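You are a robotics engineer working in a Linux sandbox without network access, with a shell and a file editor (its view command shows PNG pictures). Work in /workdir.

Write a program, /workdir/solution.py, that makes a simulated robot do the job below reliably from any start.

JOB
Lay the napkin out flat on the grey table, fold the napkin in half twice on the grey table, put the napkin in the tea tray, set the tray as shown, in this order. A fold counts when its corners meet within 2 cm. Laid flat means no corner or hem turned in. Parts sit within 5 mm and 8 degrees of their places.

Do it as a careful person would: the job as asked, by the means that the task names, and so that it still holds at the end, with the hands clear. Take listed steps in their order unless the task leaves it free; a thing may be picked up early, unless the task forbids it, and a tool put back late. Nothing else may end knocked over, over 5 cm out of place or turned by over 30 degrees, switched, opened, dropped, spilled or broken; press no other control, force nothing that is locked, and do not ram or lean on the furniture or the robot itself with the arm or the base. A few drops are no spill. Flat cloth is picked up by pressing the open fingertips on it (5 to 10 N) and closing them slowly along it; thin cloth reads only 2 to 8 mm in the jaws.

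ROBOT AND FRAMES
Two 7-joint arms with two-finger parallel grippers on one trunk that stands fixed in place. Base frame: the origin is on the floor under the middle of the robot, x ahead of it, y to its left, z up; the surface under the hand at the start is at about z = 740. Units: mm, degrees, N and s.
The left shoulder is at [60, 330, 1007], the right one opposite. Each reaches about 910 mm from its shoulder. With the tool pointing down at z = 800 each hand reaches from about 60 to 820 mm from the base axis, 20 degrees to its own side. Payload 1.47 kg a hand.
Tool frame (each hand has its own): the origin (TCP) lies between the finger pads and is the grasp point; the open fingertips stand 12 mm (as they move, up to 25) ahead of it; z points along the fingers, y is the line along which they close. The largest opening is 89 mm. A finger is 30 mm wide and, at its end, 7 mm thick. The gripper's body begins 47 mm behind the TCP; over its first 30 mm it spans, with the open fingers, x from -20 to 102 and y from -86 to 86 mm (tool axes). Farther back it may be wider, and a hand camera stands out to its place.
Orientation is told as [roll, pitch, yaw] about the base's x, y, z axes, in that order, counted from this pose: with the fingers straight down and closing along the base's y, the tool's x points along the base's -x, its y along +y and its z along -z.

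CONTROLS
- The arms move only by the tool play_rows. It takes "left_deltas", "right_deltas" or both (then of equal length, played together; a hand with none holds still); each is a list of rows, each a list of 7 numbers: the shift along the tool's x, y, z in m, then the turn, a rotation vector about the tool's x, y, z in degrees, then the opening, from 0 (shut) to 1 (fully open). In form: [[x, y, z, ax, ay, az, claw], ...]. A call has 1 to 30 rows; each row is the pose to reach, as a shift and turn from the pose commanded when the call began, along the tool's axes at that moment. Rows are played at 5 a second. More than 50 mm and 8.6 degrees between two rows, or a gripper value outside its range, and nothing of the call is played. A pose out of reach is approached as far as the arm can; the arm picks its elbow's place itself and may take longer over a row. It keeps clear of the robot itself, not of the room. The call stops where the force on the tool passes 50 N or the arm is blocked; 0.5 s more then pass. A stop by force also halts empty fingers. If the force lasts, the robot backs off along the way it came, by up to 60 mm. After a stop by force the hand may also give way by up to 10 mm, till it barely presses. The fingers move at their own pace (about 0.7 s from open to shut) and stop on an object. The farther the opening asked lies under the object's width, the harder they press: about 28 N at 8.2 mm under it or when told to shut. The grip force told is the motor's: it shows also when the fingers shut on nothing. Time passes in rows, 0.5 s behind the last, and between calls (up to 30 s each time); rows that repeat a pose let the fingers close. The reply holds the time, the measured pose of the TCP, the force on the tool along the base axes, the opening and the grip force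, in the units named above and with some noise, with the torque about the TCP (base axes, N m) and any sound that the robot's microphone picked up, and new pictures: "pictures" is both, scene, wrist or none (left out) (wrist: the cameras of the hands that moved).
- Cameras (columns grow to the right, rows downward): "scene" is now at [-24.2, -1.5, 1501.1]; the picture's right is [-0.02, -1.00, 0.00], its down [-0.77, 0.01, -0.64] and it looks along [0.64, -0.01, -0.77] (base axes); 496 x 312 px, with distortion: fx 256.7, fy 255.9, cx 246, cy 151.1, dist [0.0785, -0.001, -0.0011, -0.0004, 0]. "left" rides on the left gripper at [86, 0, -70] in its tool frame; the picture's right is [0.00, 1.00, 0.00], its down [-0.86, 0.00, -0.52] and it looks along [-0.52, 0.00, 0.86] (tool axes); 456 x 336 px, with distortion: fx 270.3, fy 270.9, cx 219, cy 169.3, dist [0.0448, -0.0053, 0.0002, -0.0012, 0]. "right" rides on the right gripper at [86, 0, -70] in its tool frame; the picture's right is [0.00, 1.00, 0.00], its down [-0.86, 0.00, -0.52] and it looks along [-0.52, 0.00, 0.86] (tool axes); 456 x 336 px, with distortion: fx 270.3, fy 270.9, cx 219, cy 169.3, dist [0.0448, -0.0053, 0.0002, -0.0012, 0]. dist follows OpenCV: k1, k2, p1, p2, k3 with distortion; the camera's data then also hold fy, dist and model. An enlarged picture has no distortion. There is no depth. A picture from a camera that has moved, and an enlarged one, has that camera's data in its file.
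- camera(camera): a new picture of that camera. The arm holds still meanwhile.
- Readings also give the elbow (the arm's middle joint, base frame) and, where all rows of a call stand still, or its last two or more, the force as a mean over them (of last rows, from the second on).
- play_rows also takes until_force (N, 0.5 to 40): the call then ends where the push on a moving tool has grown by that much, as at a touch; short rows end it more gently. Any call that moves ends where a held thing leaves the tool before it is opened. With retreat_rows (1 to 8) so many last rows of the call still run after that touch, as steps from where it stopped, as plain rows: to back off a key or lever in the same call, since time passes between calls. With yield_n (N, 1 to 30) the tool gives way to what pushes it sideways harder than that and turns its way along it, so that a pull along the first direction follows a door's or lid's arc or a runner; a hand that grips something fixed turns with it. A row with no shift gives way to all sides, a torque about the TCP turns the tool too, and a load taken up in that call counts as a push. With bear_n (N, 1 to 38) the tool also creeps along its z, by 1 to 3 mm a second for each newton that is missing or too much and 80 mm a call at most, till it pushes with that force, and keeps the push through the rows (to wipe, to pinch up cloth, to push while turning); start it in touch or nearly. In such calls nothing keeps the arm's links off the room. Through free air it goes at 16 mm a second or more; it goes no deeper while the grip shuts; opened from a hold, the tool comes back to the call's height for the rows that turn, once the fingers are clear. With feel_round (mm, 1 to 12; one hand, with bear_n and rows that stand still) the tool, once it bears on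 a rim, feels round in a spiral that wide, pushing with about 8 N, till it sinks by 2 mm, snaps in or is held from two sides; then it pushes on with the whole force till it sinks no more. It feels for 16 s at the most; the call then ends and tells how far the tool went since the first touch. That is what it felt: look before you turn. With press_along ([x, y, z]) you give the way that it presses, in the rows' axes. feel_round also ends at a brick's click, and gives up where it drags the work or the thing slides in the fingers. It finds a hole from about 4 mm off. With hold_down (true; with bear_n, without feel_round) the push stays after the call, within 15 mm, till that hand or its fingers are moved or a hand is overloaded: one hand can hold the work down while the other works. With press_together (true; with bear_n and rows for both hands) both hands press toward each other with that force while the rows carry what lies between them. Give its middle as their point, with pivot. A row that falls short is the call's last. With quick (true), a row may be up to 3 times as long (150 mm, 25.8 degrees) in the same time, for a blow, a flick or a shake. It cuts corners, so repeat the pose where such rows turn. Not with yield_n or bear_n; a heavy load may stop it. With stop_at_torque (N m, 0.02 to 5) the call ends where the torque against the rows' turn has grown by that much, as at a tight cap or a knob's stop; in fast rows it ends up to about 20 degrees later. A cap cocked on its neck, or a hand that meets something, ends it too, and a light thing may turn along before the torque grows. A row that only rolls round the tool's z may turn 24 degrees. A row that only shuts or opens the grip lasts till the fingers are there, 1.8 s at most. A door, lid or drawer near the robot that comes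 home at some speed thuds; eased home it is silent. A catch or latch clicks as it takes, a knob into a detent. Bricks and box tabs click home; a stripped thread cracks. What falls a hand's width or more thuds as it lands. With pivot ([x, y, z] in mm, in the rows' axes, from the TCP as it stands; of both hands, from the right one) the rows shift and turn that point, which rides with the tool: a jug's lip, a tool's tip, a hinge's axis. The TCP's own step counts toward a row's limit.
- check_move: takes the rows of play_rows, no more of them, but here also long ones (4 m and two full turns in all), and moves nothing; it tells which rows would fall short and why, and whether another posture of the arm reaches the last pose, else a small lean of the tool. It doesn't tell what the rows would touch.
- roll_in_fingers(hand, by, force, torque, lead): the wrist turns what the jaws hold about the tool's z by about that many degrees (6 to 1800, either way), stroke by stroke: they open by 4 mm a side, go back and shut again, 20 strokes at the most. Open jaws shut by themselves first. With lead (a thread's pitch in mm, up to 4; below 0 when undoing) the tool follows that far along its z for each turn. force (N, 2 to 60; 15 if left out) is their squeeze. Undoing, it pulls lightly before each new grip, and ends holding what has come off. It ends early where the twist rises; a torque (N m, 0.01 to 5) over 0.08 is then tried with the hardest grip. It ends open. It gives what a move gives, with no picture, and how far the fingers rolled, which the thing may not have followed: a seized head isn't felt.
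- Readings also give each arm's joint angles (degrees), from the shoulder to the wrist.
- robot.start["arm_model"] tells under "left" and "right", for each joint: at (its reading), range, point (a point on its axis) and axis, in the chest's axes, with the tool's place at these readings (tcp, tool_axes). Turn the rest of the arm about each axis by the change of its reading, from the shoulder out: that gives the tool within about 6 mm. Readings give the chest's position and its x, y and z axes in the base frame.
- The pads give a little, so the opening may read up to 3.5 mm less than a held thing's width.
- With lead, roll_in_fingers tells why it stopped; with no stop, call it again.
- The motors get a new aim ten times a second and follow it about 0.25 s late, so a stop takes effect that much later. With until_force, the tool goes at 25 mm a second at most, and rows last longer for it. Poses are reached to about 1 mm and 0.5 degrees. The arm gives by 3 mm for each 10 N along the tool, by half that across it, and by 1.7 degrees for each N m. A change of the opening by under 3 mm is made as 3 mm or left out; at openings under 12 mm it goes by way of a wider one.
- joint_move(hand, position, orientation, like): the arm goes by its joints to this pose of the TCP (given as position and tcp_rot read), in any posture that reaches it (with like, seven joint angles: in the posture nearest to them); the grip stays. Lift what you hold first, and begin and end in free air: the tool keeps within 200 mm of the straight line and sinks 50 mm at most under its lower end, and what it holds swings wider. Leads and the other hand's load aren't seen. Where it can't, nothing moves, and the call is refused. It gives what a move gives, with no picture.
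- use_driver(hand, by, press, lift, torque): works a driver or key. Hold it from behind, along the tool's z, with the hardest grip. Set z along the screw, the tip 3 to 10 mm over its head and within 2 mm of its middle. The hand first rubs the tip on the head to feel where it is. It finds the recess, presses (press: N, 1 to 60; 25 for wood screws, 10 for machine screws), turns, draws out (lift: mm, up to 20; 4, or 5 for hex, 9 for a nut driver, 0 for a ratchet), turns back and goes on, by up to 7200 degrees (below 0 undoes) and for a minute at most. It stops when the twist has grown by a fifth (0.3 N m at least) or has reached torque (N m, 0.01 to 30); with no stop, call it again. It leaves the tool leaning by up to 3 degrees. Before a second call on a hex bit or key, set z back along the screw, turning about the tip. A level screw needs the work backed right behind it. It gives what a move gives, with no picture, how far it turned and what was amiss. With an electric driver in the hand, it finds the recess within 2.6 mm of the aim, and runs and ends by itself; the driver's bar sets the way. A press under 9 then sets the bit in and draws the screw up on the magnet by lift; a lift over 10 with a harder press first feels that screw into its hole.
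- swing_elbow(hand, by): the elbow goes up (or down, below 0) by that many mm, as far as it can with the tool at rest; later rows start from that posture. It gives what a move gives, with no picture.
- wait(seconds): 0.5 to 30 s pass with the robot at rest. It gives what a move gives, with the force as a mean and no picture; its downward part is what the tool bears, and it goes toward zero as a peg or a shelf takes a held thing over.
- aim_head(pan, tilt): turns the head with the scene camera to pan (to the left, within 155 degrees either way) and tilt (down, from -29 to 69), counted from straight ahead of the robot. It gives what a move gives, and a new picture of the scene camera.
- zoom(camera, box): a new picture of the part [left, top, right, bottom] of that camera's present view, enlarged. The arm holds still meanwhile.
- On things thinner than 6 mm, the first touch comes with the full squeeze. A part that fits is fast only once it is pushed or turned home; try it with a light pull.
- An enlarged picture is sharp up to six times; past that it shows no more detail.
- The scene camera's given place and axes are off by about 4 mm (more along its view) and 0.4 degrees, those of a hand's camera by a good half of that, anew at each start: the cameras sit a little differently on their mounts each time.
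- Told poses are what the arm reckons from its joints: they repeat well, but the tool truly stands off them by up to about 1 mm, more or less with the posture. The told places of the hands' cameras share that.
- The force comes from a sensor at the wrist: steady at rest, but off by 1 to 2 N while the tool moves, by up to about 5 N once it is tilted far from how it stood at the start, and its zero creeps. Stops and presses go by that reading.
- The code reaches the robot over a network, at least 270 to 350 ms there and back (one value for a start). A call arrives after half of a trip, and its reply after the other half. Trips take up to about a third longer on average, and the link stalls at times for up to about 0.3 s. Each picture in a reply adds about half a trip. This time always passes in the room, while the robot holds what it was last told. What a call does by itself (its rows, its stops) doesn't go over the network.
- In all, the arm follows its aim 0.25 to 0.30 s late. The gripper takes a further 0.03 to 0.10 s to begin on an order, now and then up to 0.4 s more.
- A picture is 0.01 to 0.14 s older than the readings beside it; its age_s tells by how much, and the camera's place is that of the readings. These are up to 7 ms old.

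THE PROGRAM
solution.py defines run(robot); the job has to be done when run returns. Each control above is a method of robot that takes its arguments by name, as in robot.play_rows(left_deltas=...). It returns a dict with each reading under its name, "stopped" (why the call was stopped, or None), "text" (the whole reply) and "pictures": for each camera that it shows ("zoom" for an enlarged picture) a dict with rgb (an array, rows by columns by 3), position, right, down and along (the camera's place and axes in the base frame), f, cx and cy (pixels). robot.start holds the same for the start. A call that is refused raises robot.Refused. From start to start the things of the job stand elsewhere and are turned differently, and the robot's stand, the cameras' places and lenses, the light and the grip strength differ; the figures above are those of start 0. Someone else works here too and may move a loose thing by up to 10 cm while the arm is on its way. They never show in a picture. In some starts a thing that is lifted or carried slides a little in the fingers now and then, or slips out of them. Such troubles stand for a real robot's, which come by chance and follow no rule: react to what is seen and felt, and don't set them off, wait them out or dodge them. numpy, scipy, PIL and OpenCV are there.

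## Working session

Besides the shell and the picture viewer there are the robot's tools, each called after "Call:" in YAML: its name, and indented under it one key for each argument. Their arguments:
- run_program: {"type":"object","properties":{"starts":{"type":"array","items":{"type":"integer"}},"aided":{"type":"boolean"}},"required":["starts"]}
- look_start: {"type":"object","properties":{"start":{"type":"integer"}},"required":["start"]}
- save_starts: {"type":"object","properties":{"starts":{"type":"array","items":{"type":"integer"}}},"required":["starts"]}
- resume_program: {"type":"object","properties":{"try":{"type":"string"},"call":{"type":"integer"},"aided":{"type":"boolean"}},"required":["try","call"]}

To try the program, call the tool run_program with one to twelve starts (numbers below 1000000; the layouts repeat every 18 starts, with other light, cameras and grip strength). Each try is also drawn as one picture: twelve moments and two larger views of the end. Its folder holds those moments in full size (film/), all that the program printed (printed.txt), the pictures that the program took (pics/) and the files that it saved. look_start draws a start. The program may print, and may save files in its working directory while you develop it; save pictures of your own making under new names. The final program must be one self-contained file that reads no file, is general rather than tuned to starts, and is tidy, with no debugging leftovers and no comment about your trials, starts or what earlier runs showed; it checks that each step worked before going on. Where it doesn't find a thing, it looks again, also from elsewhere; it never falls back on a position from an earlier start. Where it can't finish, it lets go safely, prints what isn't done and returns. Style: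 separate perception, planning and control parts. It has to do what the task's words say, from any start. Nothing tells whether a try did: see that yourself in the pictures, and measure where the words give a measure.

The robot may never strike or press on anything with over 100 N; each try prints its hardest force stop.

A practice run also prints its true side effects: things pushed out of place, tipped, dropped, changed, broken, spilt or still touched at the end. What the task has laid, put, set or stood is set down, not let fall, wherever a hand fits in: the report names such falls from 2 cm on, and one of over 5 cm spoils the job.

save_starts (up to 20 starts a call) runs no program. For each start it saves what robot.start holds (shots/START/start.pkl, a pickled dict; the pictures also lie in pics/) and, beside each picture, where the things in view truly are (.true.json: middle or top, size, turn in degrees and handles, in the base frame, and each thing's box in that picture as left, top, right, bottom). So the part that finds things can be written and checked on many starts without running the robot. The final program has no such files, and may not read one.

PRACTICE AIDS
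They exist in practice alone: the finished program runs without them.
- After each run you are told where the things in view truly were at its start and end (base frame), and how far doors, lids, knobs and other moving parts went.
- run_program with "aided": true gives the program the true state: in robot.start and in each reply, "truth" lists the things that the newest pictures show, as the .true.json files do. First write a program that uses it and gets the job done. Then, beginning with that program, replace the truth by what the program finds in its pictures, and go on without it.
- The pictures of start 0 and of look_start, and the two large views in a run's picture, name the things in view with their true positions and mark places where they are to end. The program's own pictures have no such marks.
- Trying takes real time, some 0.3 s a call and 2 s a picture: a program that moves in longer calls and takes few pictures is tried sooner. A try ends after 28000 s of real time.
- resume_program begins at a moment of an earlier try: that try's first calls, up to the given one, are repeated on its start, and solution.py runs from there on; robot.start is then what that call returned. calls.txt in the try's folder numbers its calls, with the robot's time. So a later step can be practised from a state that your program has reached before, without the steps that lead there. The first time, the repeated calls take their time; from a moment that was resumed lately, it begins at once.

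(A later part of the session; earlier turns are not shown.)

```bash
cd /workdir && cat src/40_control.py src/60_job.py
```

```text
# ----------------------------------------------------------------------------
# Control
# ----------------------------------------------------------------------------

PARKED = {hand: tcp_at([400, 420 * side, 1030], 0, opening=FULL_OPEN) for hand, side in SIDE.items()}


class Arms:
    """Moves the hands along poses and keeps the robot's latest readings."""

    def __init__(self, robot):
        self.robot = robot
        self.readings = dict(robot.start)
        self.camera_error = {hand: np.zeros(2) for hand in HANDS}  # along the picture's right and down
        self.opening = {hand: self.width(hand) for hand in HANDS}       # as last asked for

    def call(self, control, **arguments):
        try:
            reply = getattr(self.robot, control)(**arguments)
        except self.robot.Refused as refusal:
            raise Failed(f"the robot refused a move: {refusal}") from None
        self.readings.update(reply)
        return reply

    def width(self, hand):
        return self.readings[hand + "_gripper_width"]

    def holds(self, hand):
        return self.width(hand) > self.opening[hand] + 0.7

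    def force(self, hand):
        return np.array(self.readings[hand + "_ft_force"])

    def measured(self, hand):
        """Where the hand stands, its opening being the one last asked for."""
        axes = Rotation.from_euler("xyz", self.readings[hand + "_tcp_rot"], degrees=True).as_matrix()
        heading, lean = heading_and_lean(axes @ np.diag([-1.0, 1.0, -1.0]))
        position = np.array(self.readings[hand + "_position"], float)
        return tcp_at(position, wrap(heading, azimuth(position - SHOULDER[hand])), lean, self.opening[hand])

    def pose(self, hand):
        """Where the hand was told to stand: it gives way to the force on it."""
        pose, force = self.measured(hand), self.force(hand)
        if np.linalg.norm(force) < 2.5:
            return pose
        axes = axes_of(pose)
        return shifted(pose, -axes @ (axes.T @ force * [0.15, 0.15, 0.3]))

    def move(self, ways, step=45.0, turn=8.0, **options):
        """Takes each named hand through its list of poses, the hands in step with each other."""
        now = {hand: self.pose(hand) for hand in ways}
        rows = {hand: [] for hand in ways}
        for goals in zip(*ways.values()):
            goals = {hand: np.array(goal, float) for hand, goal in zip(ways, goals)}
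            count = 1
            for hand, goal in goals.items():
                goal[3] = wrap(goal[3], azimuth(goal[:3] - SHOULDER[hand]))
                change = goal - now[hand]
                count = max(count, np.linalg.norm(change[:3]) / step, np.linalg.norm(change[3:6]) / turn)
            for hand, goal in goals.items():
                rows[hand] += list(np.linspace(now[hand], goal, int(np.ceil(count)) + 1)[1:])
            now = goals
        return self.play(rows, **options)

    def go(self, hand, *poses, **options):
        return self.move({hand: poses}, **options)

    def play(self, rows, **options):
        count = len(next(iter(rows.values())))
        base = {hand: self.pose(hand) for hand in HANDS}
        if min(gap_between(*(rows[h][k] if h in rows else base[h] for h in HANDS)) for k in range(count)) < 0:
            raise Failed("the hands would meet")
        for first in range(0, count, 30):
            deltas = {}
            for hand in rows:
                part = rows[hand][first:first + 30]
                deltas[hand + "_deltas"] = [self.row(base[hand], pose) for pose in part]
                base[hand], self.opening[hand] = part[-1], part[-1][6]
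            reply = self.call("play_rows", **deltas, **options)
            if reply["stopped"] and "left the tool" in reply["stopped"]:
                raise Slipped("what was held has slipped out")
            if reply["stopped"]:
                if "until_force" not in options:
                    raise Failed("a move was stopped: " + reply["stopped"])
                break
            if "out of reach" in reply["text"] and any(distance(self.pose(h)[:3], base[h][:3]) > 10 for h in rows):
                raise Failed("a place is out of reach")
        return reply

    @staticmethod
    def row(base, pose):
        back = axes_of(base).T
        turn = Rotation.from_matrix(back @ axes_of(pose)).as_rotvec(degrees=True)
        return np.r_[back @ (pose[:3] - base[:3]) / 1000, turn, np.clip(pose[6] / FULL_OPEN, 0, 1)].tolist()

    def swing(self, hand, pose, posture=None):
        """Goes through free air to the pose, ending near the posture given or in the plain elbow-up one."""
        out = azimuth(pose[:3] - SHOULDER[hand])
        side = SIDE[hand]
        angles = Rotation.from_matrix(axes_of(pose) @ np.diag([-1.0, 1.0, -1.0])).as_euler("xyz", degrees=True)
        self.call("joint_move", hand=hand, position=pose[:3].tolist(), orientation=angles.tolist(),
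                  like=posture or [-side * out, 0, 0, 100, 0, 70, side * wrap(pose[3] - out)])
        if abs(self.opening[hand] - pose[6]) > 1:
            self.go(hand, pose, pose, pose)

    def park(self, hand):
        if distance(self.pose(hand)[:3], PARKED[hand][:3]) > 20:
            self.go(hand, PARKED[hand])

    def rise(self, hands, by):
        """Lifts the hands straight up, whether or not they lose hold of something on the way."""
        poses = {hand: shifted(self.pose(hand), [0, 0, by]) for hand in hands}
        for _ in range(3):
            with suppress(Slipped):
                return self.move({hand: [pose] for hand, pose in poses.items()})

    def let_go(self, hand):
        """Lowers what the hand holds until it rests, opens the fingers and lifts them clear."""
        pose = self.pose(hand)
        if self.holds(hand):
            with suppress(Slipped):
                self.creep(hand, shifted(pose, [0, 0, TABLE + 20 - pose[2]]))
        pose = opened(self.measured(hand), min(self.width(hand) + 16, FULL_OPEN))
        self.go(hand, pose, pose, pose, shifted(pose, [0, 0, max(TABLE + 150 - pose[2], 0)]), step=25)

    def creep(self, hand, pose):
        """Goes slowly to the pose. Tells whether the tool met something on the way and stopped there."""
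        return bool(self.go(hand, pose, step=3, until_force=3.0)["stopped"])

    def picture(self, hand):
        picture = self.call("camera", camera=hand)["pictures"][hand]
        error = self.camera_error[hand] @ [picture["right"], picture["down"]]
        return {**picture, "position": picture["position"] - error}

    def calibrate(self, hand, pictures, places):
        """Learns how the camera sits from where one thing is seen in two pictures with different headings."""
        first, second = (np.array([picture["right"][:2], picture["down"][:2]]) for picture in pictures)
        error = np.linalg.solve((first - second).T, places[0] - places[1])
        if np.linalg.norm(error) > 9:
            raise Failed("a thing has moved between two pictures")
        self.camera_error[hand] += error




# ----------------------------------------------------------------------------
# The job
# ----------------------------------------------------------------------------

def insist(step, recover, tries):
    """Does a step, and after a failure recovers and tries it again."""
    for left in reversed(range(tries)):
        try:
            return step()
        except Failed as failure:
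            recover()
            if not left:
                raise
            print(f"Trying again: {failure}.")


def run(robot):
    arms = Arms(robot)
    napkin = NapkinWork(arms)
    undone = "the napkin is not folded and stowed, and the tray is not set"
    try:
        napkin.find()
        tea = TrayWork(arms, napkin.room)
        insist(partial(napkin.fold_and_stow, tea), napkin.recover, 3)
        undone = "the tray is not fully set"
        free_hand = partial(arms.let_go, "right")
        insist(tea.calibrate, free_hand, 3)
        for kind, ring in SETTING + SETTING[2:]:
            insist(partial(tea.set_part, kind, ring), free_hand, 4)
        print("Done: the napkin lies folded in the tray, and the tray is set.")
    except Failed as failure:
        print(f"Not done: {undone}, because {failure}.")
    for hand in HANDS:
        with suppress(Failed):
            arms.swing(hand, PARKED[hand])
```

```bash
cd /workdir && cat src/50_napkin_steps.py
```

```text
# ----------------------------------------------------------------------------
# Steps: the napkin
# ----------------------------------------------------------------------------

VIEW_HEIGHT = 440.0
PINCH_OPENING = 40.0
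OVERHANG = 24.0                        # of a hem that is to be taken by its faces
SCOOP_GAP = 7.0                        # between the table's edge and the fingertips that take it
SCOOP_POSTURE = [-90, 45, 60, 115, -10, 55, -20]  # leaves the shoulder room to turn while the hand comes inward
PACK_THICKNESS = 2.3                   # the least that all four layers read in the jaws
CORNER_BITE = 30.0                     # how far they reach over the pack's closed corner


class NapkinWork:
    """Spreads, folds and stows the napkin."""

    def __init__(self, arms):
        self.arms = arms
        self.room = None                # the free part of the table
        self.cloth = self.sheet = None  # the napkin as last seen
        self.folds = 0

    def find(self):
        """Looks over the table, from one place after another, for the napkin and the room round it."""
        self.arms.swing("right", PARKED["right"])
        for place in ((470, 280), (600, 340), (400, 200), (560, 100)):
            self.arms.swing("left", camera_at(over_table(place, 520), 0))
            picture = self.arms.picture("left")
            cloth = find_cloth(TopView(picture, picture["position"], 420, fingers=True))
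            self.room = self.room or (cloth and find_room(cloth))
            if cloth and self.room:
                return self.look(cloth.centre)
        raise Failed("the napkin is not to be seen on the table")

    def look(self, centre, heading=0.0):
        """Looks down on the napkin with the left hand's camera."""
        self.arms.park("right")
        for _ in range(3):
            self.arms.swing("left", camera_at(over_table(centre - 55 * unit(heading), VIEW_HEIGHT), heading))
            picture = self.arms.picture("left")
            self.cloth = find_cloth(TopView(picture, picture["position"], 380, fingers=True))
            if self.cloth is None or self.cloth.whole or distance(self.cloth.centre, centre) < 15:
                break
            centre = self.cloth.centre
        if self.cloth is None:
            raise Failed("the napkin is not where it was expected")
        self.sheet = Sheet(self.cloth)

    def calibrate(self):
        """Sees the napkin with the hand turned two ways: the difference tells how the camera sits."""
        pictures, places = [], []
        for heading in (-75, 0):
            self.look(self.sheet.centre, heading)
            pictures.append(self.cloth.view.picture)
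            places.append(self.cloth.centre)
        self.arms.calibrate("left", pictures, places)
        self.look(self.sheet.centre)

    def slide(self, starts, goals, opening, level=0.0):
        """Presses the fingertips on the cloth, which lies at that level or lower, and draws it along."""
        def tips(hand, grip, height):
            lean = lean_to_reach(hand, over_table(grip.place, 0))
            return tips_at(over_table(grip.place, level + height), grip.heading, lean, opening)

        waiting = 4 + int(level / 2)
        self.arms.move({h: [tips(h, starts[h], 110), tips(h, starts[h], 8)] for h in starts})
        self.arms.move({h: [tips(h, starts[h], 3)] * waiting + [tips(h, goals[h], 3)] * 2 for h in starts},
                       step=18, turn=5, bear_n=4)
        self.arms.rise(starts, 90)

    def drag(self, start, goal, opening=80.0):
        self.slide({"left": start}, {"left": goal}, opening)
        turn = Rotation.from_euler("z", goal.heading - start.heading, degrees=True).as_matrix()[:2, :2]
        self.look(goal.place + turn @ (self.cloth.centre - start.place))

    def drag_hem(self):
        self.drag(hem_middle(self.cloth), Grip(np.array([self.room.near + 200, self.room.right + 25]), 90))

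    def drag_corner(self, direction):
        """Draws a corner as far as there is room: what is turned under behind it rolls out."""
        self.drag(Grip(corner_towards(self.cloth, self.room, direction), 90),
                  Grip(room_corner(self.room, direction), 90), 20)

    def stretch(self, direction):
        """Holds a corner down with the right hand and draws the opposite one away, to pull pleats out."""
        held, drawn = (corner_towards(self.cloth, self.room, d) for d in (direction, direction + 180))
        slack = np.clip(NAPKIN * np.sqrt(2) - 76 - distance(held, drawn), 0, 120)
        goal = within(self.room._replace(far=np.inf), drawn + (slack + 12) * unit(azimuth(drawn - held)), 15)
        self.slide({"left": Grip(drawn, 90), "right": Grip(held, 90)},
                   {"left": Grip(goal, 90), "right": Grip(held, 90)}, 20)
        self.look(self.cloth.centre)

    def comb(self, side):
        """Slides one side over the table's edge, where what is turned under falls open, and draws the sheet back."""
        flap = max(self.sheet.bluntness[side - 1], self.sheet.bluntness[side])
        for inset in (30, np.clip(52 + 2 * flap, 76, 120)):
            self.drag(*tow(self.sheet, side, overhanging(self.sheet, self.room, side, inset - 18), inset))
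        self.drag(*tow(self.sheet, (side + 2) % 4, folding_place(self.room)))

    def brush_corners(self):
        """Skims the shut fingertips outward over each corner, to lay down a tip that stands up."""
        for corners in ({"left": 0, "right": 3}, {"left": 1, "right": 2}):
            self.arms.move({hand: brushing(hand, self.sheet, k) for hand, k in corners.items()}, step=25)
        self.look(self.sheet.centre)

    def flatten(self):
        """Opens the heap by one of its hems, then drags, stretches and combs it until it lies as a whole square."""
        moves = [partial(self.drag_corner, 45), partial(self.drag_corner, -135), partial(self.stretch, -135),
                 partial(self.drag_corner, 135), partial(self.drag_corner, -45), partial(self.stretch, -45)]
        for count, move in enumerate([self.drag_hem] + moves * 3):
            for side in (NEAR, LEFT):
                if is_nearly_open(self.sheet):
                    self.comb(side)
                    if self.sheet.worst_gap < 18 and ready_to_fold(self.sheet, self.room):
                        self.brush_corners()
                        if is_open(self.sheet, max(11, count + 6)):
                            return
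            move()
        raise Failed("the napkin does not come flat")

    def work_fingers(self, grips, start, end):
        """Presses the fingertips on the cloth, takes them slowly from one opening to the other and lifts a little."""
        def tips(hand, height, opening):
            return opened(tips_at(over_table(grips[hand].place, height), grips[hand].heading, opening=start), opening)

        self.arms.move({h: [tips(h, 12, start)] for h in grips})
        openings = [start] * 7 + list(np.linspace(start, end, 9)) + [end] * 3
        with suppress(Slipped):
            self.arms.move({h: [tips(h, 5, opening) for opening in openings] for h in grips}, bear_n=10)
        self.arms.rise(grips, 30)

    def unevenness(self, grips):
        """By how much the two halves of the pinched napkin differ in length, at the worse of its two sides."""
        if not all(map(self.arms.holds, HANDS)):
            return np.inf
        return max(abs(overlength(self.arms.picture(hand), grip.place, self.sheet, -unit(grip.heading)))
                   for hand, grip in grips.items())

    def pinch_middle(self):
        """Pinches both ends of the middle line; where a fingertip has slipped, smooths the cloth and starts again."""
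        for allowed in (12, 16, 20):
            grips = middle_line(self.cloth, self.sheet)
            self.arms.move({h: [tips_at(over_table(grip.place, 130), grip.heading, opening=PINCH_OPENING)]
                            for h, grip in grips.items()})
            self.work_fingers(grips, PINCH_OPENING, 0)
            if self.unevenness(grips) < allowed:
                return grips
            self.work_fingers(grips, 0, PINCH_OPENING + 25)
            self.arms.rise(HANDS, 80)
            self.look(self.sheet.centre)
            self.flatten()
        raise Failed("the napkin could not be pinched at its middle")

    def fold_once(self):
        """Lifts the flat napkin by its middle line and draws it, doubled, back onto the table over the near edge."""
        grips = self.pinch_middle()
        half = distance(grips["left"].place, grips["right"].place) / 2
        edge = np.array([self.room.near, folding_place(self.room)[1]])

        def pose(hand, centre, height, back, opening=0.0, turn=0.0):
            point = over_table(centre + SIDE[hand] * half * unit(turn + 90), height)
            return opened(leaning_back(hand, point, turn + 90 * SIDE[hand], back), opening)

        path = ((-55, 150, 10), (-55, 80, 28), (10, 60, 28), (90, 35, 24), (160, 12, 18), (185, 10, 18))
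        release = ((185, 10, 18, 12), (189, 10, 18, 24), (199, 11, 18, 28), (219, 20, 18, 28), (225, 45, 18, 28),
                   (175, 120, 10, 40))
        self.arms.move({h: [pose(h, self.sheet.centre - [40, 0], 150, 0, turn=grips["left"].heading - 90)]
                        + [pose(h, edge + [run, 0], *rest) for run, *rest in path] for h in HANDS}, step=20, turn=4)
        self.arms.move({h: [pose(h, edge + [run, 0], *rest) for run, *rest in release] for h in HANDS}, step=20)
        self.look(edge + [140, 0])
        if not has_size(self.sheet, NAPKIN / 2, NAPKIN):
            raise Failed("the first fold is not true")
        self.folds = 1

    def measure_left_edge(self):
        edge = find_edge(self.cloth.view, self.cloth.centre, self.cloth.mask, "left")
        if edge and abs(edge(self.room.near + 110) - self.room.left) < 12:
            self.room = self.room._replace(left=edge(self.room.near + 110))

    def scoop(self, place):
        """Brings a finger up under the cloth that overhangs the left edge and shuts on it. Tells whether it holds."""
        def pose(out, height, opening):
            return lower_finger_at(over_table(place + [0, out], height), 0, (0, -65), opening)

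        above = pinch_at(over_table(place + [0, 30], 130), 0, (0, -50), 64)
        self.arms.swing("left", shifted(above, [0, 0, 60]), SCOOP_POSTURE)
        self.arms.go("left", above, pose(48, -30, 64), pose(0, -30, 64))
        self.arms.go("left", *[pose(0, 0, opening) for opening in (64, 64, 48, 32, 20, 8, 0, 0, 0, 0)], step=12)
        if self.arms.holds("left"):
            return True
        self.arms.go("left", pose(0, 0, 30), pose(40, 0, 30), above)
        return False

    def take_strip_end(self):
        """Slides the strip's left end over the table's edge and takes it. Tells its centre line and where on it."""
        length, left_end = self.sheet.size[1], self.room.left + OVERHANG
        for count in range(5):
            right_end, along = centre_line(self.cloth, self.sheet)
            self.drag(Grip(right_end + (length - 50) * along, azimuth(along)),
                      Grip(np.array([self.room.near + 100, left_end - 50]), 90))
            right_end, along = centre_line(self.cloth, self.sheet)
            run = (self.room.left + SCOOP_GAP - right_end[1]) / along[1]
            lies_well = abs(right_end[1] + length - left_end) < 5 + count and abs(along[0]) < 0.05 + 0.02 * count
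            if lies_well and self.scoop(right_end + run * along - [10, 0]):
                return right_end - [10, 0], along, run, length - run
        raise Failed("the end of the folded napkin could not be taken")

    def fold_again(self):
        """Takes the strip's left end by its faces and lays it on the other end."""
        self.measure_left_edge()
        right_end, along, start, end = self.take_strip_end()
        end += 4

        def pose(run, height, lean, opening=0.0):
            return pinch_at(over_table(right_end + run * along, height), azimuth(along) - 90, lean * along, opening)

        path = ((.02, 20, -55), (.15, 50, -30), (.35, 75, 0), (.6, 75, 20), (.85, 45, 40), (1, 20, 50))
        self.arms.go("left", *[pose(start + share * (end - start), *rest) for share, *rest in path], step=20)
        self.arms.go("left", pose(end, 20, 50, 20), pose(end, 20, 50, 20), pose(end - 30, 40, 50, 20),
                     pose(end - 40, 120, 30, 40), step=15)
        self.look(right_end + [0, NAPKIN / 4])
        if not has_size(self.sheet, NAPKIN / 2, NAPKIN / 2):
            raise Failed("the second fold is not true")
        self.folds = 2

    def lift_pack(self):
        """Turns the pack's closed corner over the table's edge, takes it there and lifts it."""
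        corner = np.array([self.room.near + 105, self.room.left + SCOOP_GAP + CORNER_BITE])
        start = Grip(self.sheet.centre, self.sheet.angle)
        goal = Grip(corner - self.sheet.size / 2 @ [unit(45), unit(135)], 45)
        for _ in range(3):
            self.drag(start, goal)
            tip = max(self.sheet.corners, key=lambda point: point[1])
            place = np.array([tip[0], self.room.left + SCOOP_GAP])
            if abs(tip[1] - corner[1]) < 10 and self.scoop(place):
                self.arms.go("left", pinch_at(over_table(place, 25), 0, (0, -60)),
                             pinch_at(over_table(place - [20, 40], 110), 0, (0, -30)),
                             pinch_at(over_table([min(place[0] - 30, 470), place[1] - 90], 220), 0), step=30)
                return
            start = Grip(goal.place + tip - corner, self.sheet.angle % 90)
        raise Failed("the corner of the folded napkin could not be taken")

    def hand_over(self):
        """Passes the hanging pack to the right hand, which takes it by the middle of its spine."""
        place = np.array([np.clip(self.room.near + 150, 410, 520), self.room.right + 150])
        left, right = handing_over(place, 0)
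        self.arms.go("left", left, step=30)
        self.arms.swing("right", opened(shifted(right, [0, -120, 70]), 76))
        inward = axes_of(right)[:, 2]
        for deeper in (0, 10, 20):
            grip = shifted(right, deeper * inward)
            self.arms.go("right", opened(shifted(right, -60 * inward), 76),
                         *[opened(grip, opening) for opening in (76, 55, 35, 20, 8, 0, 0, 0, 0)], step=20)
            if self.arms.width("right") > PACK_THICKNESS:
                break
        if not self.arms.holds("right"):
            raise Failed("the right hand has missed the napkin")
        left, right = handing_over(place, -45)
        self.arms.move({"left": [left], "right": [shifted(right, [0, 0, -deeper])]}, turn=5)
        back = -axes_of(left)[:, 2]
        self.arms.go("left", *[opened(shifted(left, away * back), 30) for away in (0, 0, 50, 150)], step=25)

    def carry_over(self, tray):
        self.arms.go("right", shifted(self.arms.pose("right"), [0, -30, 20]), way_into(tray)[0], step=30, turn=6)

    def lay_in(self, tray):
        """Lays the hanging pack in the tray and slips the lower finger out from under it."""
        way = way_into(tray)
        back = unit(way[0][3] + 90)
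        self.arms.go("right", *way[:2], step=30, turn=6)
        self.arms.go("right", *way[2:], step=15)
        self.arms.go("right", *[opened(shifted(way[-1], [*away * back, up]), 22)
                                for away, up in ((0, 0), (0, 0), (36, 26), (28, 100))], step=15)

    def settle(self, tray):
        """Looks at the pack in the tray, and slides it to the middle of its compartment if it lies on a rim."""
        for _ in range(3):
            self.arms.go("right", view_from_above(tray.bed, 330))
            view = TopView(self.arms.picture("right"), tray.bed, 260, height=TABLE + TRAY_FLOOR + 4, fingers=True)
            cloth = find_cloth(view)
            if cloth is None or not tray.beds(cloth.centre):
                break
            if not has_size(Sheet(cloth), NAPKIN / 2, NAPKIN / 2):
                raise Failed("the napkin has come undone in the tray")
            if tray.beds(cloth.outline):
                return
            self.slide({"right": Grip(cloth.centre, 0)}, {"right": Grip(tray.bed, 0)}, 40, TRAY_RIM)
        raise Failed("the napkin does not lie in the tray")

    def recover(self):
        """Lays what a hand still holds of the napkin on the free table, and looks for the napkin anew."""
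        for hand in ("right", "left"):
            if self.arms.holds(hand) and (hand == "left" or not self.arms.holds("left")):
                self.arms.go(hand, *[pinch_at(over_table(folding_place(self.room) + [0, run], height), 0, (0, lean))
                                     for run, height, lean in ((-90, 220, 0), (-90, 150, 0), (60, 25, -40))], step=25)
            pose = opened(self.arms.pose(hand), 30)
            self.arms.go(hand, pose, pose, shifted(pose, -80 * axes_of(pose)[:, 2]), step=25)
            self.arms.swing(hand, PARKED[hand])
        self.find()

    def fold_and_stow(self, tea):
        """Does the napkin's part of the job, going on from the folds that it is seen to have kept."""
        if not self.folds or not has_size(self.sheet, NAPKIN / 2, NAPKIN / self.folds):
            self.folds = 0
            self.flatten()
            self.calibrate()
            self.fold_once()
        if self.folds == 1:
            self.fold_again()
        self.arms.park("left")
        tray = tea.find_tray()
        self.look(self.sheet.centre)
        self.lift_pack()
        self.hand_over()
        self.carry_over(tray)
        self.lay_in(tea.confirm_tray())
        self.arms.park("left")
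        self.settle(tea.tray)
```

```bash
cd /workdir && cat src/24_tea_set.py src/32_tea_plan.py src/52_tray_steps.py
```

```text
# ----------------------------------------------------------------------------
# Perception: the tea set
#
# Colours are taken relative to the table's grey, which removes the camera's cast.
# ----------------------------------------------------------------------------

def ramp(values, low, high):
    return np.clip((values - low) / (high - low), 0, 1).astype(np.float32)


def redness(colours):
    return ramp(colours[..., 1] - colours[..., 2], 0.3, 0.7)


def is_copper(colours):
    return (colours[..., 1] > 0.36) & (colours[..., 2] > 0.31) & (colours[..., 1] - colours[..., 2] < 0.3)


def red_edges(colours, scale):
    return ramp(np.hypot(*np.gradient(cv2.GaussianBlur(redness(colours), (0, 0), 1.0 / scale), scale)), 0, 0.22)


def green_lines(colours, scale):
    warmth = cv2.GaussianBlur(colours[..., 1].astype(np.float32), (0, 0), 1.0 / scale)
    dip = cv2.morphologyEx(warmth, cv2.MORPH_BLACKHAT, disc(7 / scale))
    return ramp(dip, 0.012, 0.04 if scale > 0.7 else 0.08) * (warmth < 0.07)


def brass_lines(colours, scale):
    return ramp(cv2.morphologyEx(colours[..., 0].astype(np.float32), cv2.MORPH_TOPHAT, disc(4 / scale)), 0.08, 0.3)


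# A round thing and the circle by which it is found: that circle's usual height over the table,
# the filter that brings it out, and how much of it has to show.
Kind = namedtuple("Kind", "name radius height level lines least")
SAUCER = Kind("saucer", 28.8, 13.5, 17.0, red_edges, 0.33)
BEAKER = Kind("beaker", 23.3, 50.0, 57.0, green_lines, 0.58)
CADDY = Kind("caddy", 22.0, 60.0, 65.0, None, None)
WIDE_RING = Kind("wide ring", 32.4, 2.0, TRAY_FLOOR + 2, brass_lines, 0.36)
SMALL_RING = Kind("small ring", 25.4, 2.0, TRAY_FLOOR + 2, brass_lines, 0.36)


class Part(namedtuple("Part", "centre axis", defaults=[(0.0, 0.0, 1.0)])):
    @property
    def place(self):
        return self.centre[:2]

    @property
    def tilt(self):
        return float(np.degrees(np.arccos(np.clip(self.axis[2], -1, 1))))


def table_grey(picture, near):
    """The table's colour in a picture that shows more bare table than anything else."""
    view = TopView(picture, picture["position"], 350, 3.0, fingers=True)
    return np.median(view.tones[view.seen & (view.x > near + 5)], axis=0)


def find_circles(picture, grey, kind, around, reach):
    """The centres of the things of that kind within reach of a place, the nearest first."""
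    scale = 0.4 if reach < 80 else 1.0
    view = TopView(picture, around, reach + kind.radius + 5, scale, TABLE + kind.level, fingers=reach > 80)
    half = int((kind.radius + 4) / scale)
    steps = np.arange(-half, half + 1) * scale
    kernel = np.exp(-0.5 * (np.hypot(*np.meshgrid(steps, steps)) - kind.radius) ** 2)
    match = cv2.filter2D(kind.lines(view.tones - grey, scale) * view.seen, -1, kernel / kernel.sum())
    match[np.hypot(view.x - around[0], view.y - around[1]) > reach] = 0
    centres = []
    while match.max() > kind.least:
        top = match >= 0.97 * match.max()
        best = view.place(np.unravel_index(match.argmax(), match.shape)[::-1])
        away = np.hypot(view.x - best[0], view.y - best[1])
        centres.append(view.places(top & (away < 3)).mean(0))
        match[away < 1.6 * kind.radius] = 0
    return sorted(centres, key=lambda centre: distance(centre, around))


def find_copper(picture, grey, near):
    """The middle of the largest copper thing on the table, in a list of one or none."""
    view = TopView(picture, picture["position"], 450, 1.5, TABLE + 35, fingers=True)
    mask = is_copper(view.tones - grey) & view.seen & (view.x > near + 25)
    return [view.places(piece).mean(0) for piece in blobs(grown(grown(mask, -2), 3), 150)[:1]]


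class Tray(namedtuple("Tray", "centre row")):
    """The tray's middle, and the direction of the row of rings: the rings lie to the left of it."""

    def place(self, along, leftward):
        return self.centre + along * unit(self.row) + leftward * unit(self.row + 90)

    def ring(self, k):
        return self.place(74.0 * k, 107.0)

    @property
    def bed(self):
        """The middle of the napkin's compartment."""
        return self.place(0, -50.0)

    def beds(self, places):
        """Whether all the places lie within that compartment."""
        inside = abs((places - self.bed) @ np.transpose([unit(self.row), unit(self.row + 90)]))
        return (inside < np.array(BED_SIZE) / 2).all()


def outline_contrast(picture, colours, points, gap):
    """How clearly a warm thing ends along the outline of the points, from 0 to 1."""
    hull = cv2.convexHull(project(picture, points).astype(np.float32))[:, 0]
    sides = np.roll(hull, -1, 0) - hull
    lengths = np.linalg.norm(sides, axis=1)
    outward = sides[:, ::-1] * [1, -1] / lengths[:, None]
    pixels = hull + np.multiply.outer(np.linspace(0.05, 0.95, 10), sides)
    step = sample(colours, pixels - gap * outward) - sample(colours, pixels + gap * outward)
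    return np.average(np.tanh(3 * (step[..., 1] + step[..., 2]) + abs(step[..., 0])).mean(0), weights=lengths)


def fit_outline(pictures, shape, guesses):
    """The pose at which the points shape(pose) outline a warm thing resting on the table or the board. Or None."""
    def misfit(pose, images, gap):
        points = shape(pose)
        afloat = max(abs(points[:, 2].min() - TABLE - 4) - 6, 0)
        return 0.01 * afloat - np.mean([outline_contrast(*pair, points, gap) for pair in zip(pictures, images)])

    for gap, keep in ((8.0, 3), (4.0, 2), (1.5, 1)):
        images = [cv2.GaussianBlur(tones(picture["rgb"]), (0, 0), gap / 2) for picture in pictures]
        steps = np.eye(len(guesses[0]) + 1)[:, 1:] * 1.5 * gap
        fits = sorted((optimize.minimize(misfit, guess, (images, gap), "Nelder-Mead",
                                         options=dict(initial_simplex=guess + steps, xatol=gap / 15, fatol=1))
                       for guess in guesses), key=lambda fit: fit.fun)[:keep]
        guesses = [fit.x for fit in fits]
    return guesses[0] if fits[0].fun < -0.45 else None


def find_tray(picture, grey, near):
    """The tray in a picture that shows most of it, or None."""
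    def shape(pose):
        corners = [Tray(pose[:2], pose[2]).place(*corner) for corner in np.array(TRAY_SIZE) / 2 * CORNERS]
        return np.array([over_table(corner, height) for corner in corners for height in (8, 17)])

    view = TopView(picture, picture["position"], 450, 1.5, TABLE + 15, fingers=True)
    colours = view.tones - grey
    wood = (colours[..., 1] > 0.22) & (colours[..., 1] < 0.42) & (colours[..., 0] < -0.25) & (view.x > near + 10)
    pieces = blobs(grown(grown(wood & view.seen, -2), 4), 6000)
    if not pieces:
        return None
    centre, _, angle = cv2.minAreaRect(view.places(pieces[0]).astype(np.float32))
    pose = fit_outline([picture], shape, [np.r_[centre, angle + turn] for turn in (0, 90)])
    if pose is None:
        return None
    trays = [Tray(pose[:2], (pose[2] + 90) % 180 + turn) for turn in (-90, 90)]
    return max(trays, key=lambda tray: sum(len(find_circles(picture, grey, kind, tray.ring(k), 12))
                                           for k, kind in ((-1, WIDE_RING), (0, SMALL_RING), (1, WIDE_RING))))


def ground_heights(picture, grey, places):
    """How high the bare table, the pale board or the dark tray stands at each place."""
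    colours = sample(tones(picture["rgb"]), project(picture, np.insert(places, 2, TABLE + 9, axis=-1))) - grey
    return 9.0 * (colours[..., 1] > 0.1) + 9.0 * (colours[..., 1] > 0.25)


def cylinder_points(centre, axis, heights, angles, towards=(1.0, 0.1, 0.01)):
    """Points on the caddy's wall; the angles count round its axis from the given direction."""
    side = np.cross(axis, towards)
    side /= np.linalg.norm(side)
    rim = CADDY.radius * unit(np.asarray(angles)).T @ [np.cross(side, axis), side]
    return centre + np.multiply.outer(heights, axis)[:, None] + rim


def find_caddy(pictures, around):
    """The caddy as a Part, its axis pointing to the lid, from pictures taken at different places. Or None."""
    def shape(pose):
        axis = leaning(pose[3:]).apply([0, 0, 1])
        return cylinder_points(pose[:3], axis, [-29.3, 29.3], np.arange(0, 360, 15.0)).reshape(-1, 3)

    leans = [(0, 0)] + [80 * unit(turn) for turn in (0, 45, 90, 135)]
    pose = fit_outline(pictures, shape, [np.r_[over_table(around, 32), lean] for lean in leans])
    if pose is None:
        return None
    centre, axis = pose[:3], leaning(pose[3:]).apply([0, 0, 1])
    if abs(axis[2]) > 0.7:
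        return Part(centre, axis * np.sign(axis[2]))
    return Part(centre, max((axis, -axis), key=lambda way: sum(groove_depth(p, centre, way) for p in pictures)))


def groove_depth(picture, centre, axis):
    """How dark a line runs round the caddy where the lid's edge would be if the axis pointed to the lid."""
    wall = cylinder_points(centre, axis, np.arange(6, 24, 0.5), np.arange(-45, 46, 3.0), picture["position"] - centre)
    light = sample(tones(picture["rgb"])[..., 0], project(picture, wall)).mean(1)
    return (np.minimum(light[:-10], light[10:]) - light[5:-5]).max()
# ----------------------------------------------------------------------------
# Planning: the tea set
# ----------------------------------------------------------------------------

def strain(pose):
    """By how much a pose of the right hand lies outside the arm's easy range."""
    return max(abs(arm_span("right", pose) - 435) - 165, 0)


def headings_at(place):
    """The headings that the right hand can take at a place, the most natural first."""
    return azimuth(place - SHOULDER["right"][:2]) + np.array(sorted(range(-130, 131, 10), key=abs))


def view_from_above(place, height=250.0):
    poses = [camera_at(over_table(place, height), heading) for heading in headings_at(place)]
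    return min(poses, key=strain)


def holding(kind, place, height, heading, lean):
    """The hand round an upright part, its fingertips at that height and leaning forward by lean."""
    tips = over_table(place + 12 * np.tan(np.radians(lean)) * unit(heading), height)
    return tips_at(tips, heading, lean * unit(heading), 2 * kind.radius)


def grasp_heading(kind, place, lean, others, ground):
    """The heading that keeps the fingers off the other parts, with even ground under both."""
    def cost(heading):
        ahead, across = unit(heading), unit(heading + 90)
        reach = np.multiply.outer(np.linspace(-1, 1, 15) * (kind.radius + 36), across)
        crowding = sum(max(58 - np.linalg.norm(place + reach - other, axis=1).min(), 0) for other in others)
        tips = [place + side * (kind.radius + 11) * across + np.outer([-14, 0, 14], ahead) for side in (-1, 1)]
        under = ground(np.array(tips)).max(1) * (kind is SAUCER)
        return crowding + np.ptp(under) + 0.3 * under.max() + strain(holding(kind, place, 10, heading, lean))

    return min(headings_at(place), key=cost)
# ----------------------------------------------------------------------------
# Steps: the tea set
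# ----------------------------------------------------------------------------

SETTING = ((SAUCER, 1), (SAUCER, -1), (BEAKER, 1), (BEAKER, -1), (CADDY, 0))  # parts and their rings, in order
STANDS_ON = {SAUCER: WIDE_RING, BEAKER: SAUCER._replace(level=TRAY_FLOOR + SAUCER.height), CADDY: SMALL_RING}
GRIP_HEIGHT = 32.0   # of the fingertips over the table, on a beaker or the caddy
CARRY_HEIGHT = 80.0  # of a carried part's foot
ON_PLACE = 2.6       # how far off its place a part may be seen


class TrayWork:
    """Finds the tray and sets the parts on it, with the right hand."""

    def __init__(self, arms, room):
        self.arms, self.room = arms, room
        self.grey = self.tray = None
        self.parts = {}                  # for each kind, where such parts were last seen
        self.goals = {}                  # for each part and ring, the place measured for it

    def picture(self):
        return self.arms.picture("right")

    def survey(self, wanted, name):
        """Looks over the table, from one place after another, until wanted gives something."""
        near = self.room.near
        for y in (-300, -520, -80, 140):
            self.arms.swing("right", camera_at(over_table([near + 140, y], 520), azimuth([300, y + 300]) * 0.8))
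            picture = self.picture()
            self.grey = table_grey(picture, near) if self.grey is None else self.grey
            self.tray = find_tray(picture, self.grey, near) or self.tray
            self.parts = {kind: [place for place in find_circles(picture, self.grey, kind, picture["position"][:2], 420)
                                 if place[0] > near] for kind in (SAUCER, BEAKER)}
            self.parts[CADDY] = find_copper(picture, self.grey, near)
            found = wanted()
            if found:
                return found
        raise Failed(f"no {name} is to be seen")

    def find_tray(self):
        self.tray = None
        return self.survey(lambda: self.tray, "tray")

    def confirm_tray(self):
        """Tells where the tray stands now, as the hand's camera sees it from where it is."""
        picture = self.picture()
        if not find_circles(picture, self.grey, SMALL_RING, self.tray.ring(0), 12):
            self.tray = find_tray(picture, self.grey, self.room.near)
        if self.tray is None:
            raise Failed("the tray is not where it was seen")
        return self.tray

    def loose(self, kind, ring):
        """The parts of that kind that are not on another ring, the nearest to this one first."""
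        taken = [self.tray.ring(k) for other, k in SETTING if other is kind and k != ring]
        return sorted((place for place in self.parts[kind] if all(distance(place, t) > 20 for t in taken)),
                      key=lambda place: distance(place, self.tray.ring(ring)))

    def calibrate(self):
        """Sees the small ring with the hand turned two ways: the difference tells how the camera sits."""
        ring, pictures, places = self.find_tray().ring(0), [], []
        for turn in (-25, 65):
            self.arms.go("right", camera_at(over_table(ring, 250), headings_at(ring)[0] + turn))
            pictures.append(self.picture())
            places += find_circles(pictures[-1], self.grey, SMALL_RING, ring, 15)[:1]
        if len(places) < 2:
            raise Failed("the small ring is not where the tray was seen")
        self.arms.calibrate("right", pictures, places)

    def locate(self, kind, place):
        """Looks closely at the part near a place. Gives the part and the picture from above it."""
        for _ in range(2):
            pose = view_from_above(place)
            self.arms.go("right", pose)
            picture = self.picture()
            if kind is CADDY:
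                self.arms.go("right", tcp_at(over_table(place, 140), pose[3], pose[4:6] * 0.1 + lean_to_reach(
                    "right", over_table(place, 120)), FULL_OPEN))
                part = find_caddy([picture, self.picture()], place)
            else:
                part = next(map(Part, find_circles(picture, self.grey, kind, place, 45)), None)
            if part is None:
                break
            if distance(part.place, place) < 20:
                return part, picture
            place = part.place
        raise Failed(f"the {kind.name} is not where it was seen")

    def shut_on(self, kind, pose):
        width = 2 * kind.radius
        self.arms.go("right", *[opened(pose, width + change) for change in (8, 3, -2, -9, -9, -9)])
        if not -5 < self.arms.width("right") - width < 4:
            raise Failed(f"the {kind.name} is not in the fingers")

    def pick(self, kind, place, heading, lean, play):
        """Takes an upright part. Gives the most by which its foot may lie under the fingertips."""
        def above(height):
            return opened(holding(kind, place, height, heading, lean), 2 * kind.radius + play)

        self.arms.go("right", above(110), above(74))
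        met = self.arms.creep("right", above(-8 if kind is SAUCER else GRIP_HEIGHT))
        pose = self.arms.pose("right")
        if kind is SAUCER and met and pose[2] < above(10)[2]:
            pose = shifted(self.arms.measured("right"), [0, 0, 1.5 + play / 4])
        elif met:
            raise Failed(f"a finger met something beside the {kind.name}")
        self.shut_on(kind, pose)
        return pose[2] - above(0)[2]

    def set_down(self, kind, pose):
        """Lowers the held part towards the pose until it rests, and lets go of it."""
        if not self.arms.creep("right", pose):
            raise Failed(f"the {kind.name} met no ground")
        pose = self.arms.measured("right")
        self.arms.go("right", *[opened(pose, 2 * kind.radius + change) for change in (-2, 3, 9, 9)])
        back = -55 * axes_of(pose)[:, 2] if np.hypot(*pose[4:6]) > 25 else np.zeros(3)
        pose = opened(shifted(pose, back), 2 * kind.radius + 9)
        self.arms.go("right", pose, shifted(pose, [0, 0, TABLE + 130 - pose[2]]), step=25)

    def stand_up(self, caddy):
        """Takes the fallen caddy from its lid's side and stands it on the free table. Tells where."""
        def grasp(point, heading, lean, opening):
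            lean = lean * unit(heading)
            return tcp_at(point - 12 * tool_axes(heading, lean)[:, 2], heading, lean, opening)

        heading, lean, width = azimuth(caddy.axis), -min(caddy.tilt, 30), 2 * CADDY.radius
        point = caddy.centre + 6 * caddy.axis
        pose = grasp(point, heading, lean, width + 18)
        back = -axes_of(pose)[:, 2]
        self.arms.go("right", shifted(pose, 45 * back + [0, 0, 70]), shifted(pose, 45 * back))
        if self.arms.creep("right", pose):
            raise Failed("a finger met something beside the caddy")
        self.shut_on(CADDY, pose)
        spot = np.array([self.room.near + 150, max(self.room.right + 60, 40)])
        facing, lifted = headings_at(spot)[0], grasp(point + [0, 0, 70], heading, lean, width - 9)
        high, low, down = (grasp(over_table(spot, height), facing, lean + caddy.tilt, width - 9)
                           for height in (100, 48, 24))
        self.arms.go("right", lifted, high, low, step=35, turn=6)
        self.set_down(CADDY, down)
        return spot

    def aim(self, kind, ring):
        """Looks down on the ring, or the saucer, that the part is to stand on. Tells its middle."""
        for _ in range(2):
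            place = self.tray.ring(ring)
            pose = view_from_above(place)
            self.arms.go("right", shifted(pose, [*-25 * unit(pose[3]), 0]))
            for centre in find_circles(self.picture(), self.grey, STANDS_ON[kind], place, 30):
                return centre
            self.find_tray()
        raise Failed(f"the place for the {kind.name} is not to be seen")

    def carry(self, kind, part, picture, goal):
        """Takes an upright part to its goal and sets it down, or puts it back if the goal is no longer there."""
        facing = (self.tray.row + 90) % 180 - 90
        lean = 1.15 * np.linalg.norm(lean_to_reach("right", over_table(goal, CARRY_HEIGHT + GRIP_HEIGHT)))
        if distance(part.place, goal) < 20:
            heading, play = facing, 10
        else:
            others = [place for places in self.parts.values() for place in places if distance(place, part.place) > 35]
            ground = partial(ground_heights, picture, self.grey)
            heading, play = grasp_heading(kind, part.place, lean, others, ground), 16
        depth = self.pick(kind, part.place, heading, lean, play)

        def held(place, heading, foot):
            return opened(holding(kind, place, foot + depth, heading, lean), 2 * kind.radius - 9)

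        def put(place, heading):
            self.arms.go("right", held(place, heading, CARRY_HEIGHT), held(place, heading, 22), step=30)
            self.set_down(kind, held(place, heading, -14))

        self.arms.go("right", held(part.place, heading, CARRY_HEIGHT), held(goal, facing, CARRY_HEIGHT), step=35)
        if not find_circles(self.picture(), self.grey, STANDS_ON[kind], goal, 7):
            put(part.place, heading)
            raise Failed(f"the place for the {kind.name} has moved")
        put(goal, facing)

    def set_part(self, kind, ring):
        """Brings a part to its ring, and corrects it until it is seen to sit there."""
        place = self.survey(lambda: self.loose(kind, ring), kind.name)[0]
        goal = self.goals.get((kind, ring)) if distance(place, self.tray.ring(ring)) < 25 else None
        goal = self.goals[kind, ring] = self.aim(kind, ring) if goal is None else goal
        for _ in range(5):
            part, picture = self.locate(kind, place)
            if part.tilt > 8:
                place = self.stand_up(part)
            elif distance(part.place, goal) < ON_PLACE:
                return
            else:
                self.carry(kind, part, picture, goal)
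                place = goal
        raise Failed(f"the {kind.name} does not sit in its place")
```

```bash
cd /workdir && cat dev/hooks.py dev/e_all.py dev/e1.py dev/mk.sh dev/sum.sh dev/edit.py; sed -n 140,175p runs/059_start202/calls.txt | cut -c1-220; ls runs/060* | head -30
```

```text
# ---- development hooks ----
import pickle,time
np.set_printoptions(precision=1,suppress=True,linewidth=200)
LOG=open('log.txt','a')
def log(*a): print(*a,file=LOG,flush=True)
_i=Arms.__init__
def _ini(s,r):
    _i(s,r); s.opening={h:0.0 if s.readings[h+'_grip_force']>10 else s.width(h) for h in HANDS}
Arms.__init__=_ini
_call=Arms.call
def call(s,c,**k):
    s.n=getattr(s,'n',0)+1
    r=_call(s,c,**k)
    if r.get('stopped') and 'as much as was asked' not in r['stopped']: log('STOPPED',s.n,r['stopped'])
    for l in r['text'].split('\n'):
        if 'reach' in l or 'sound' in l or 'heard' in l: log('NOTE',s.n,l[:170])
    return r
Arms.call=call
def truth(a,name): return [t for t in a.readings.get('truth',[]) if t['name']==name]
def tc(a):
    t=truth(a,'napkin'); return np.array(t[0]['own_corners']) if t else np.zeros((4,3))
def rel(a,tag):
    t=truth(a,'napkin')
    log(tag,'n',getattr(a,'n',0),'t',a.readings['time'],*([(tc(a)-[0,0,740]).astype(int).tolist(),t[0]['lies_open'],t[0]['top_z']] if t else []),'w',a.width('left'),a.width('right'))
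def show(a,h,tag=''):
    st=a.readings; log(tag,h,'n',getattr(a,'n',0),a.measured(h),'F',st[h+'_ft_force'],'w',a.width(h),'j',np.round(st[h+'_joint angles']).astype(int).tolist())
_look=NapkinWork.look
def look(s,*a,**k):
    _look(s,*a,**k); rel(s.arms,'look'); S=s.sheet; c=s.cloth
    log('sheet',S.centre,S.size,round(S.angle,1),round(S.worst_gap,1),round(max(S.bluntness),1),c.whole,S.white_side)
    pickle.dump(dict(pic=c.view.picture,truth=s.arms.readings.get('truth')),open(f'look_{s.arms.n:03d}.pkl','wb'))
NapkinWork.look=look
def after(cls,name):
    f=getattr(cls,name)
    def g(s,*a,**k):
        r=f(s,*a,**k); rel(s.arms,name+(' '+str(r) if isinstance(r,(bool,np.bool_)) else '')); return r
    setattr(cls,name,g)
def true_lane(a):
    ys=[t['centre'][1]+(175 if t['name'] in('cup board',) else 168 if t['name']=='tea tray' else 30) for t in a.readings['truth'] if 'centre' in t and t['name'] not in('napkin','tea tray leaflet')]
    return max(max(ys)+28+147,70)
def guarded(f):
    def run(robot):
        import traceback
        try: f(robot)
        except Exception: log(traceback.format_exc()[-600:]); print('EXC')
    return run
def start_no():
    import os
    return int(os.getcwd().split('start')[-1])
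def gaps(a,tag=''):
    C=tc(a); D=np.linalg.norm(C[:,None]-C[None],axis=2)
    if D.max()<100: log('GAPS'+tag,round(D.max(),1),(C-C[C[:,2].argmin()]).astype(int).tolist()); return
    D[np.eye(4)>0]=999; o=np.argsort(-C[:,1]); lo=[i for i in (0,3)]
    log('GAPS'+tag,D.min(1)[[o[0],o[-1]]],[(C[i]-C[D[i].argmin()]).astype(int).tolist() for i in lo])
def true_room(a):
    T=truth(a,'grey table')[0]['top']; near=T[0]-339.5
    return Room(near,min(near+385,850),true_lane(a)-147,T[1]+600)
def parts(a):
    T=a.readings.get('truth',[]); tr=[t for t in T if t['name']=='tea tray' and 'centre' in t]
    return [(t['name'].split()[-1][0],[int(v) for v in t['centre']],t['tilt']) for t in T if t['name'] in('red saucer','green tea beaker','copper tea caddy')]
def traced(cls,name,fmt=lambda r:''):
    f=getattr(cls,name)
    def g(s,*a,**k):
        r=f(s,*a,**k); log(name,'n',s.arms.n,'t',s.arms.readings['time'],*[x.name for x in a if isinstance(x,Kind)],fmt(r),'w',s.arms.width('right')); return r
    setattr(cls,name,g)
traced(TrayWork,'locate',lambda r:f'{r[0].centre} {r[0].tilt:.0f}')
traced(TrayWork,'pick',lambda r:round(r,1)); traced(TrayWork,'carry',str); traced(TrayWork,'stand_up'); traced(TrayWork,'set_part'); traced(TrayWork,'survey',str)
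_pic=Arms.picture
def pic(s,c):
    p=_pic(s,c); pickle.dump(dict(pic=p,truth=s.readings.get('truth')),open(f'pic_{s.n:03d}.pkl','wb')); return p
Arms.picture=pic
for m in ('scoop','lift_pack','hand_over','lay_in'): after(NapkinWork,m)
_ov=overlength
OV=[]
def overlength(p,place,sheet,inward):
    r=_ov(p,place,sheet,inward); OV.append(r); return r
_un=NapkinWork.unevenness
def true_asym(s,grips):
    C=tc(s.arms); out=[]
    for h in HANDS:
        q=s.arms.measured(h)[:2]; c=C[np.argsort(np.linalg.norm(C[:,:2]-q,axis=1))[:2]]; d=(c[:,:2]-q)@s.sheet.normals[0]
        out.append(d.sum()+(np.sign(d)*(c[:,2]-741)*0.3).sum())
    return np.array(out)
def un(s,grips):
    OV.clear(); r=_un(s,grips); T=true_asym(s,grips)
    log('ASYM',s.arms.n,'true',T.round(),'seen',[o if o is None else round(o) for o in OV],'w',s.arms.width('left'),s.arms.width('right')); return r
NapkinWork.unevenness=un
def zoom(a,centre,half=130):
    p=a.scene; c=project(p,np.array(centre,float)); d=np.linalg.norm(np.array(centre)-p['position']); r=half*p['f']/d
    a.call('zoom',camera='scene',box=[int(max(c[0]-1.4*r,0)),int(max(c[1]-r,0)),int(min(c[0]+1.4*r,495)),int(min(c[1]+r,311))])
    log('zoom',a.n,(tc(a)-[0,0,740]).astype(int).tolist())
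def wrapm(cls,name,post):
    f=getattr(cls,name)
    def g(s,*a,**k):
        try: return f(s,*a,**k)
        finally: post(s)
    setattr(cls,name,g)
def flat(s): C=tc(s.arms); log('FLAT',s.arms.n,np.round(np.linalg.norm(C-np.roll(C,-1,0),axis=1)),C[:,2]-740)
wrapm(NapkinWork,'flatten',flat)
wrapm(NapkinWork,'fold_once',lambda s:gaps(s.arms,'1'))
wrapm(NapkinWork,'fold_again',lambda s:gaps(s.arms,'2'))
wrapm(NapkinWork,'carry_over',lambda s:log('HANG',(tc(s.arms)-s.arms.pose('right')[:3]+[0,0,25]).astype(int).tolist(),s.arms.width('right')))
def st(s):
    gaps(s.arms,'3'); import shutil; shutil.copy(sorted(__import__('glob').glob('pic_*.pkl'))[-1],f'look_{s.arms.n:03d}.pkl')
wrapm(NapkinWork,'settle',st)
_init=Arms.__init__
def init(s,r):
    global ARMS; ARMS=s; _init(s,r)
Arms.__init__=init
_print=print
def print(*a,**k):
    if 'file' not in k: _print('PRINT',getattr(ARMS,'n',0),*a,file=LOG,flush=True)
    _print(*a,**k)
run=guarded(run)
def scene(a): a.scene=a.call('camera',camera='scene')['pictures']['scene']
@guarded
def run(robot):
    a=Arms(robot); w=NapkinWork(a); scene(a); w.room=true_room(a); s=start_no(); show(a,'left')
    tr=[t for t in a.readings['truth'] if t['name']=='tea tray' and 'centre' in t][0]; T=Tray(np.array(tr['centre'][:2]),tr['yaw']+90)
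    _m=Arms.move
    def move(s,ways,**k):
        r=_m(s,ways,**k); zoom(a,tc(a).mean(0)+[0,0,60],150); log('w',a.width('left'),a.width('right')); return r
    Arms.move=move
    w.hand_over(); w.carry_over(T); a.picture('right'); w.lay_in(T); gaps(a,'3'); log(np.array(truth(a,'napkin')[0]['centre'][:2])-T.bed)
#!/bin/bash
cd /workdir; cat src/*.py dev/hooks.py dev/e1.py > solution.py; python3 -m py_compile solution.py; date
bash /workdir/dev/logs.sh $1 "${2:-^ASYM|^GAPS|^HANG|Failed|Slipped|Error|NOTE|^FLAT}" 135 | grep -v "raise " | tr '\n' ';' | sed 's/;==/\n==/g; s/  */ /g; s/ w [0-9. ]*;/;/g; s/\. / /g; s/\.\]/]/g' | cut -c1-600
def edit(p,*pairs):
    p='/workdir/'+p; s=open(p).read()
    for a,b in pairs:
        assert s.count(a)==1,(p,a,s.count(a))
        s=s.replace(a,b)
    open(p,'w').write(s)
def swap(p,start,end,new):
    p='/workdir/'+p; s=open(p).read(); a=s.index(start); b=s.index(end,a+1) if end else len(s)
    open(p,'w').write(s[:a]+new+s[b:])
140 317.0 s joint_move
141 317.3 s camera
142 319.9 s play_rows
143 321.6 s joint_move
144 321.9 s camera
145 325.0 s play_rows
146 328.9 s play_rows
147 330.2 s play_rows
148 332.4 s joint_move
149 333.9 s play_rows
150 334.1 s camera
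151 337.5 s joint_move
152 338.9 s play_rows
153 341.3 s play_rows
154 344.5 s play_rows
155 347.4 s play_rows
156 350.7 s play_rows
157 354.2 s joint_move
158 355.6 s play_rows
159 370.4 s play_rows
160 380.4 s play_rows
161 390.6 s play_rows
162 393.6 s play_rows
163 396.2 s play_rows
164 400.6 s play_rows
165 400.9 s camera
166 403.3 s play_rows
167 408.9 s play_rows
168 411.8 s play_rows
169 415.2 s play_rows
170 417.4 s play_rows
171 417.7 s camera
172 420.7 s play_rows
173 422.6 s joint_move
174 424.0 s play_rows
175 426.4 s play_rows
calls.txt
film
film.png
log.txt
pic_019.pkl
pics
printed.txt
solution.py
```

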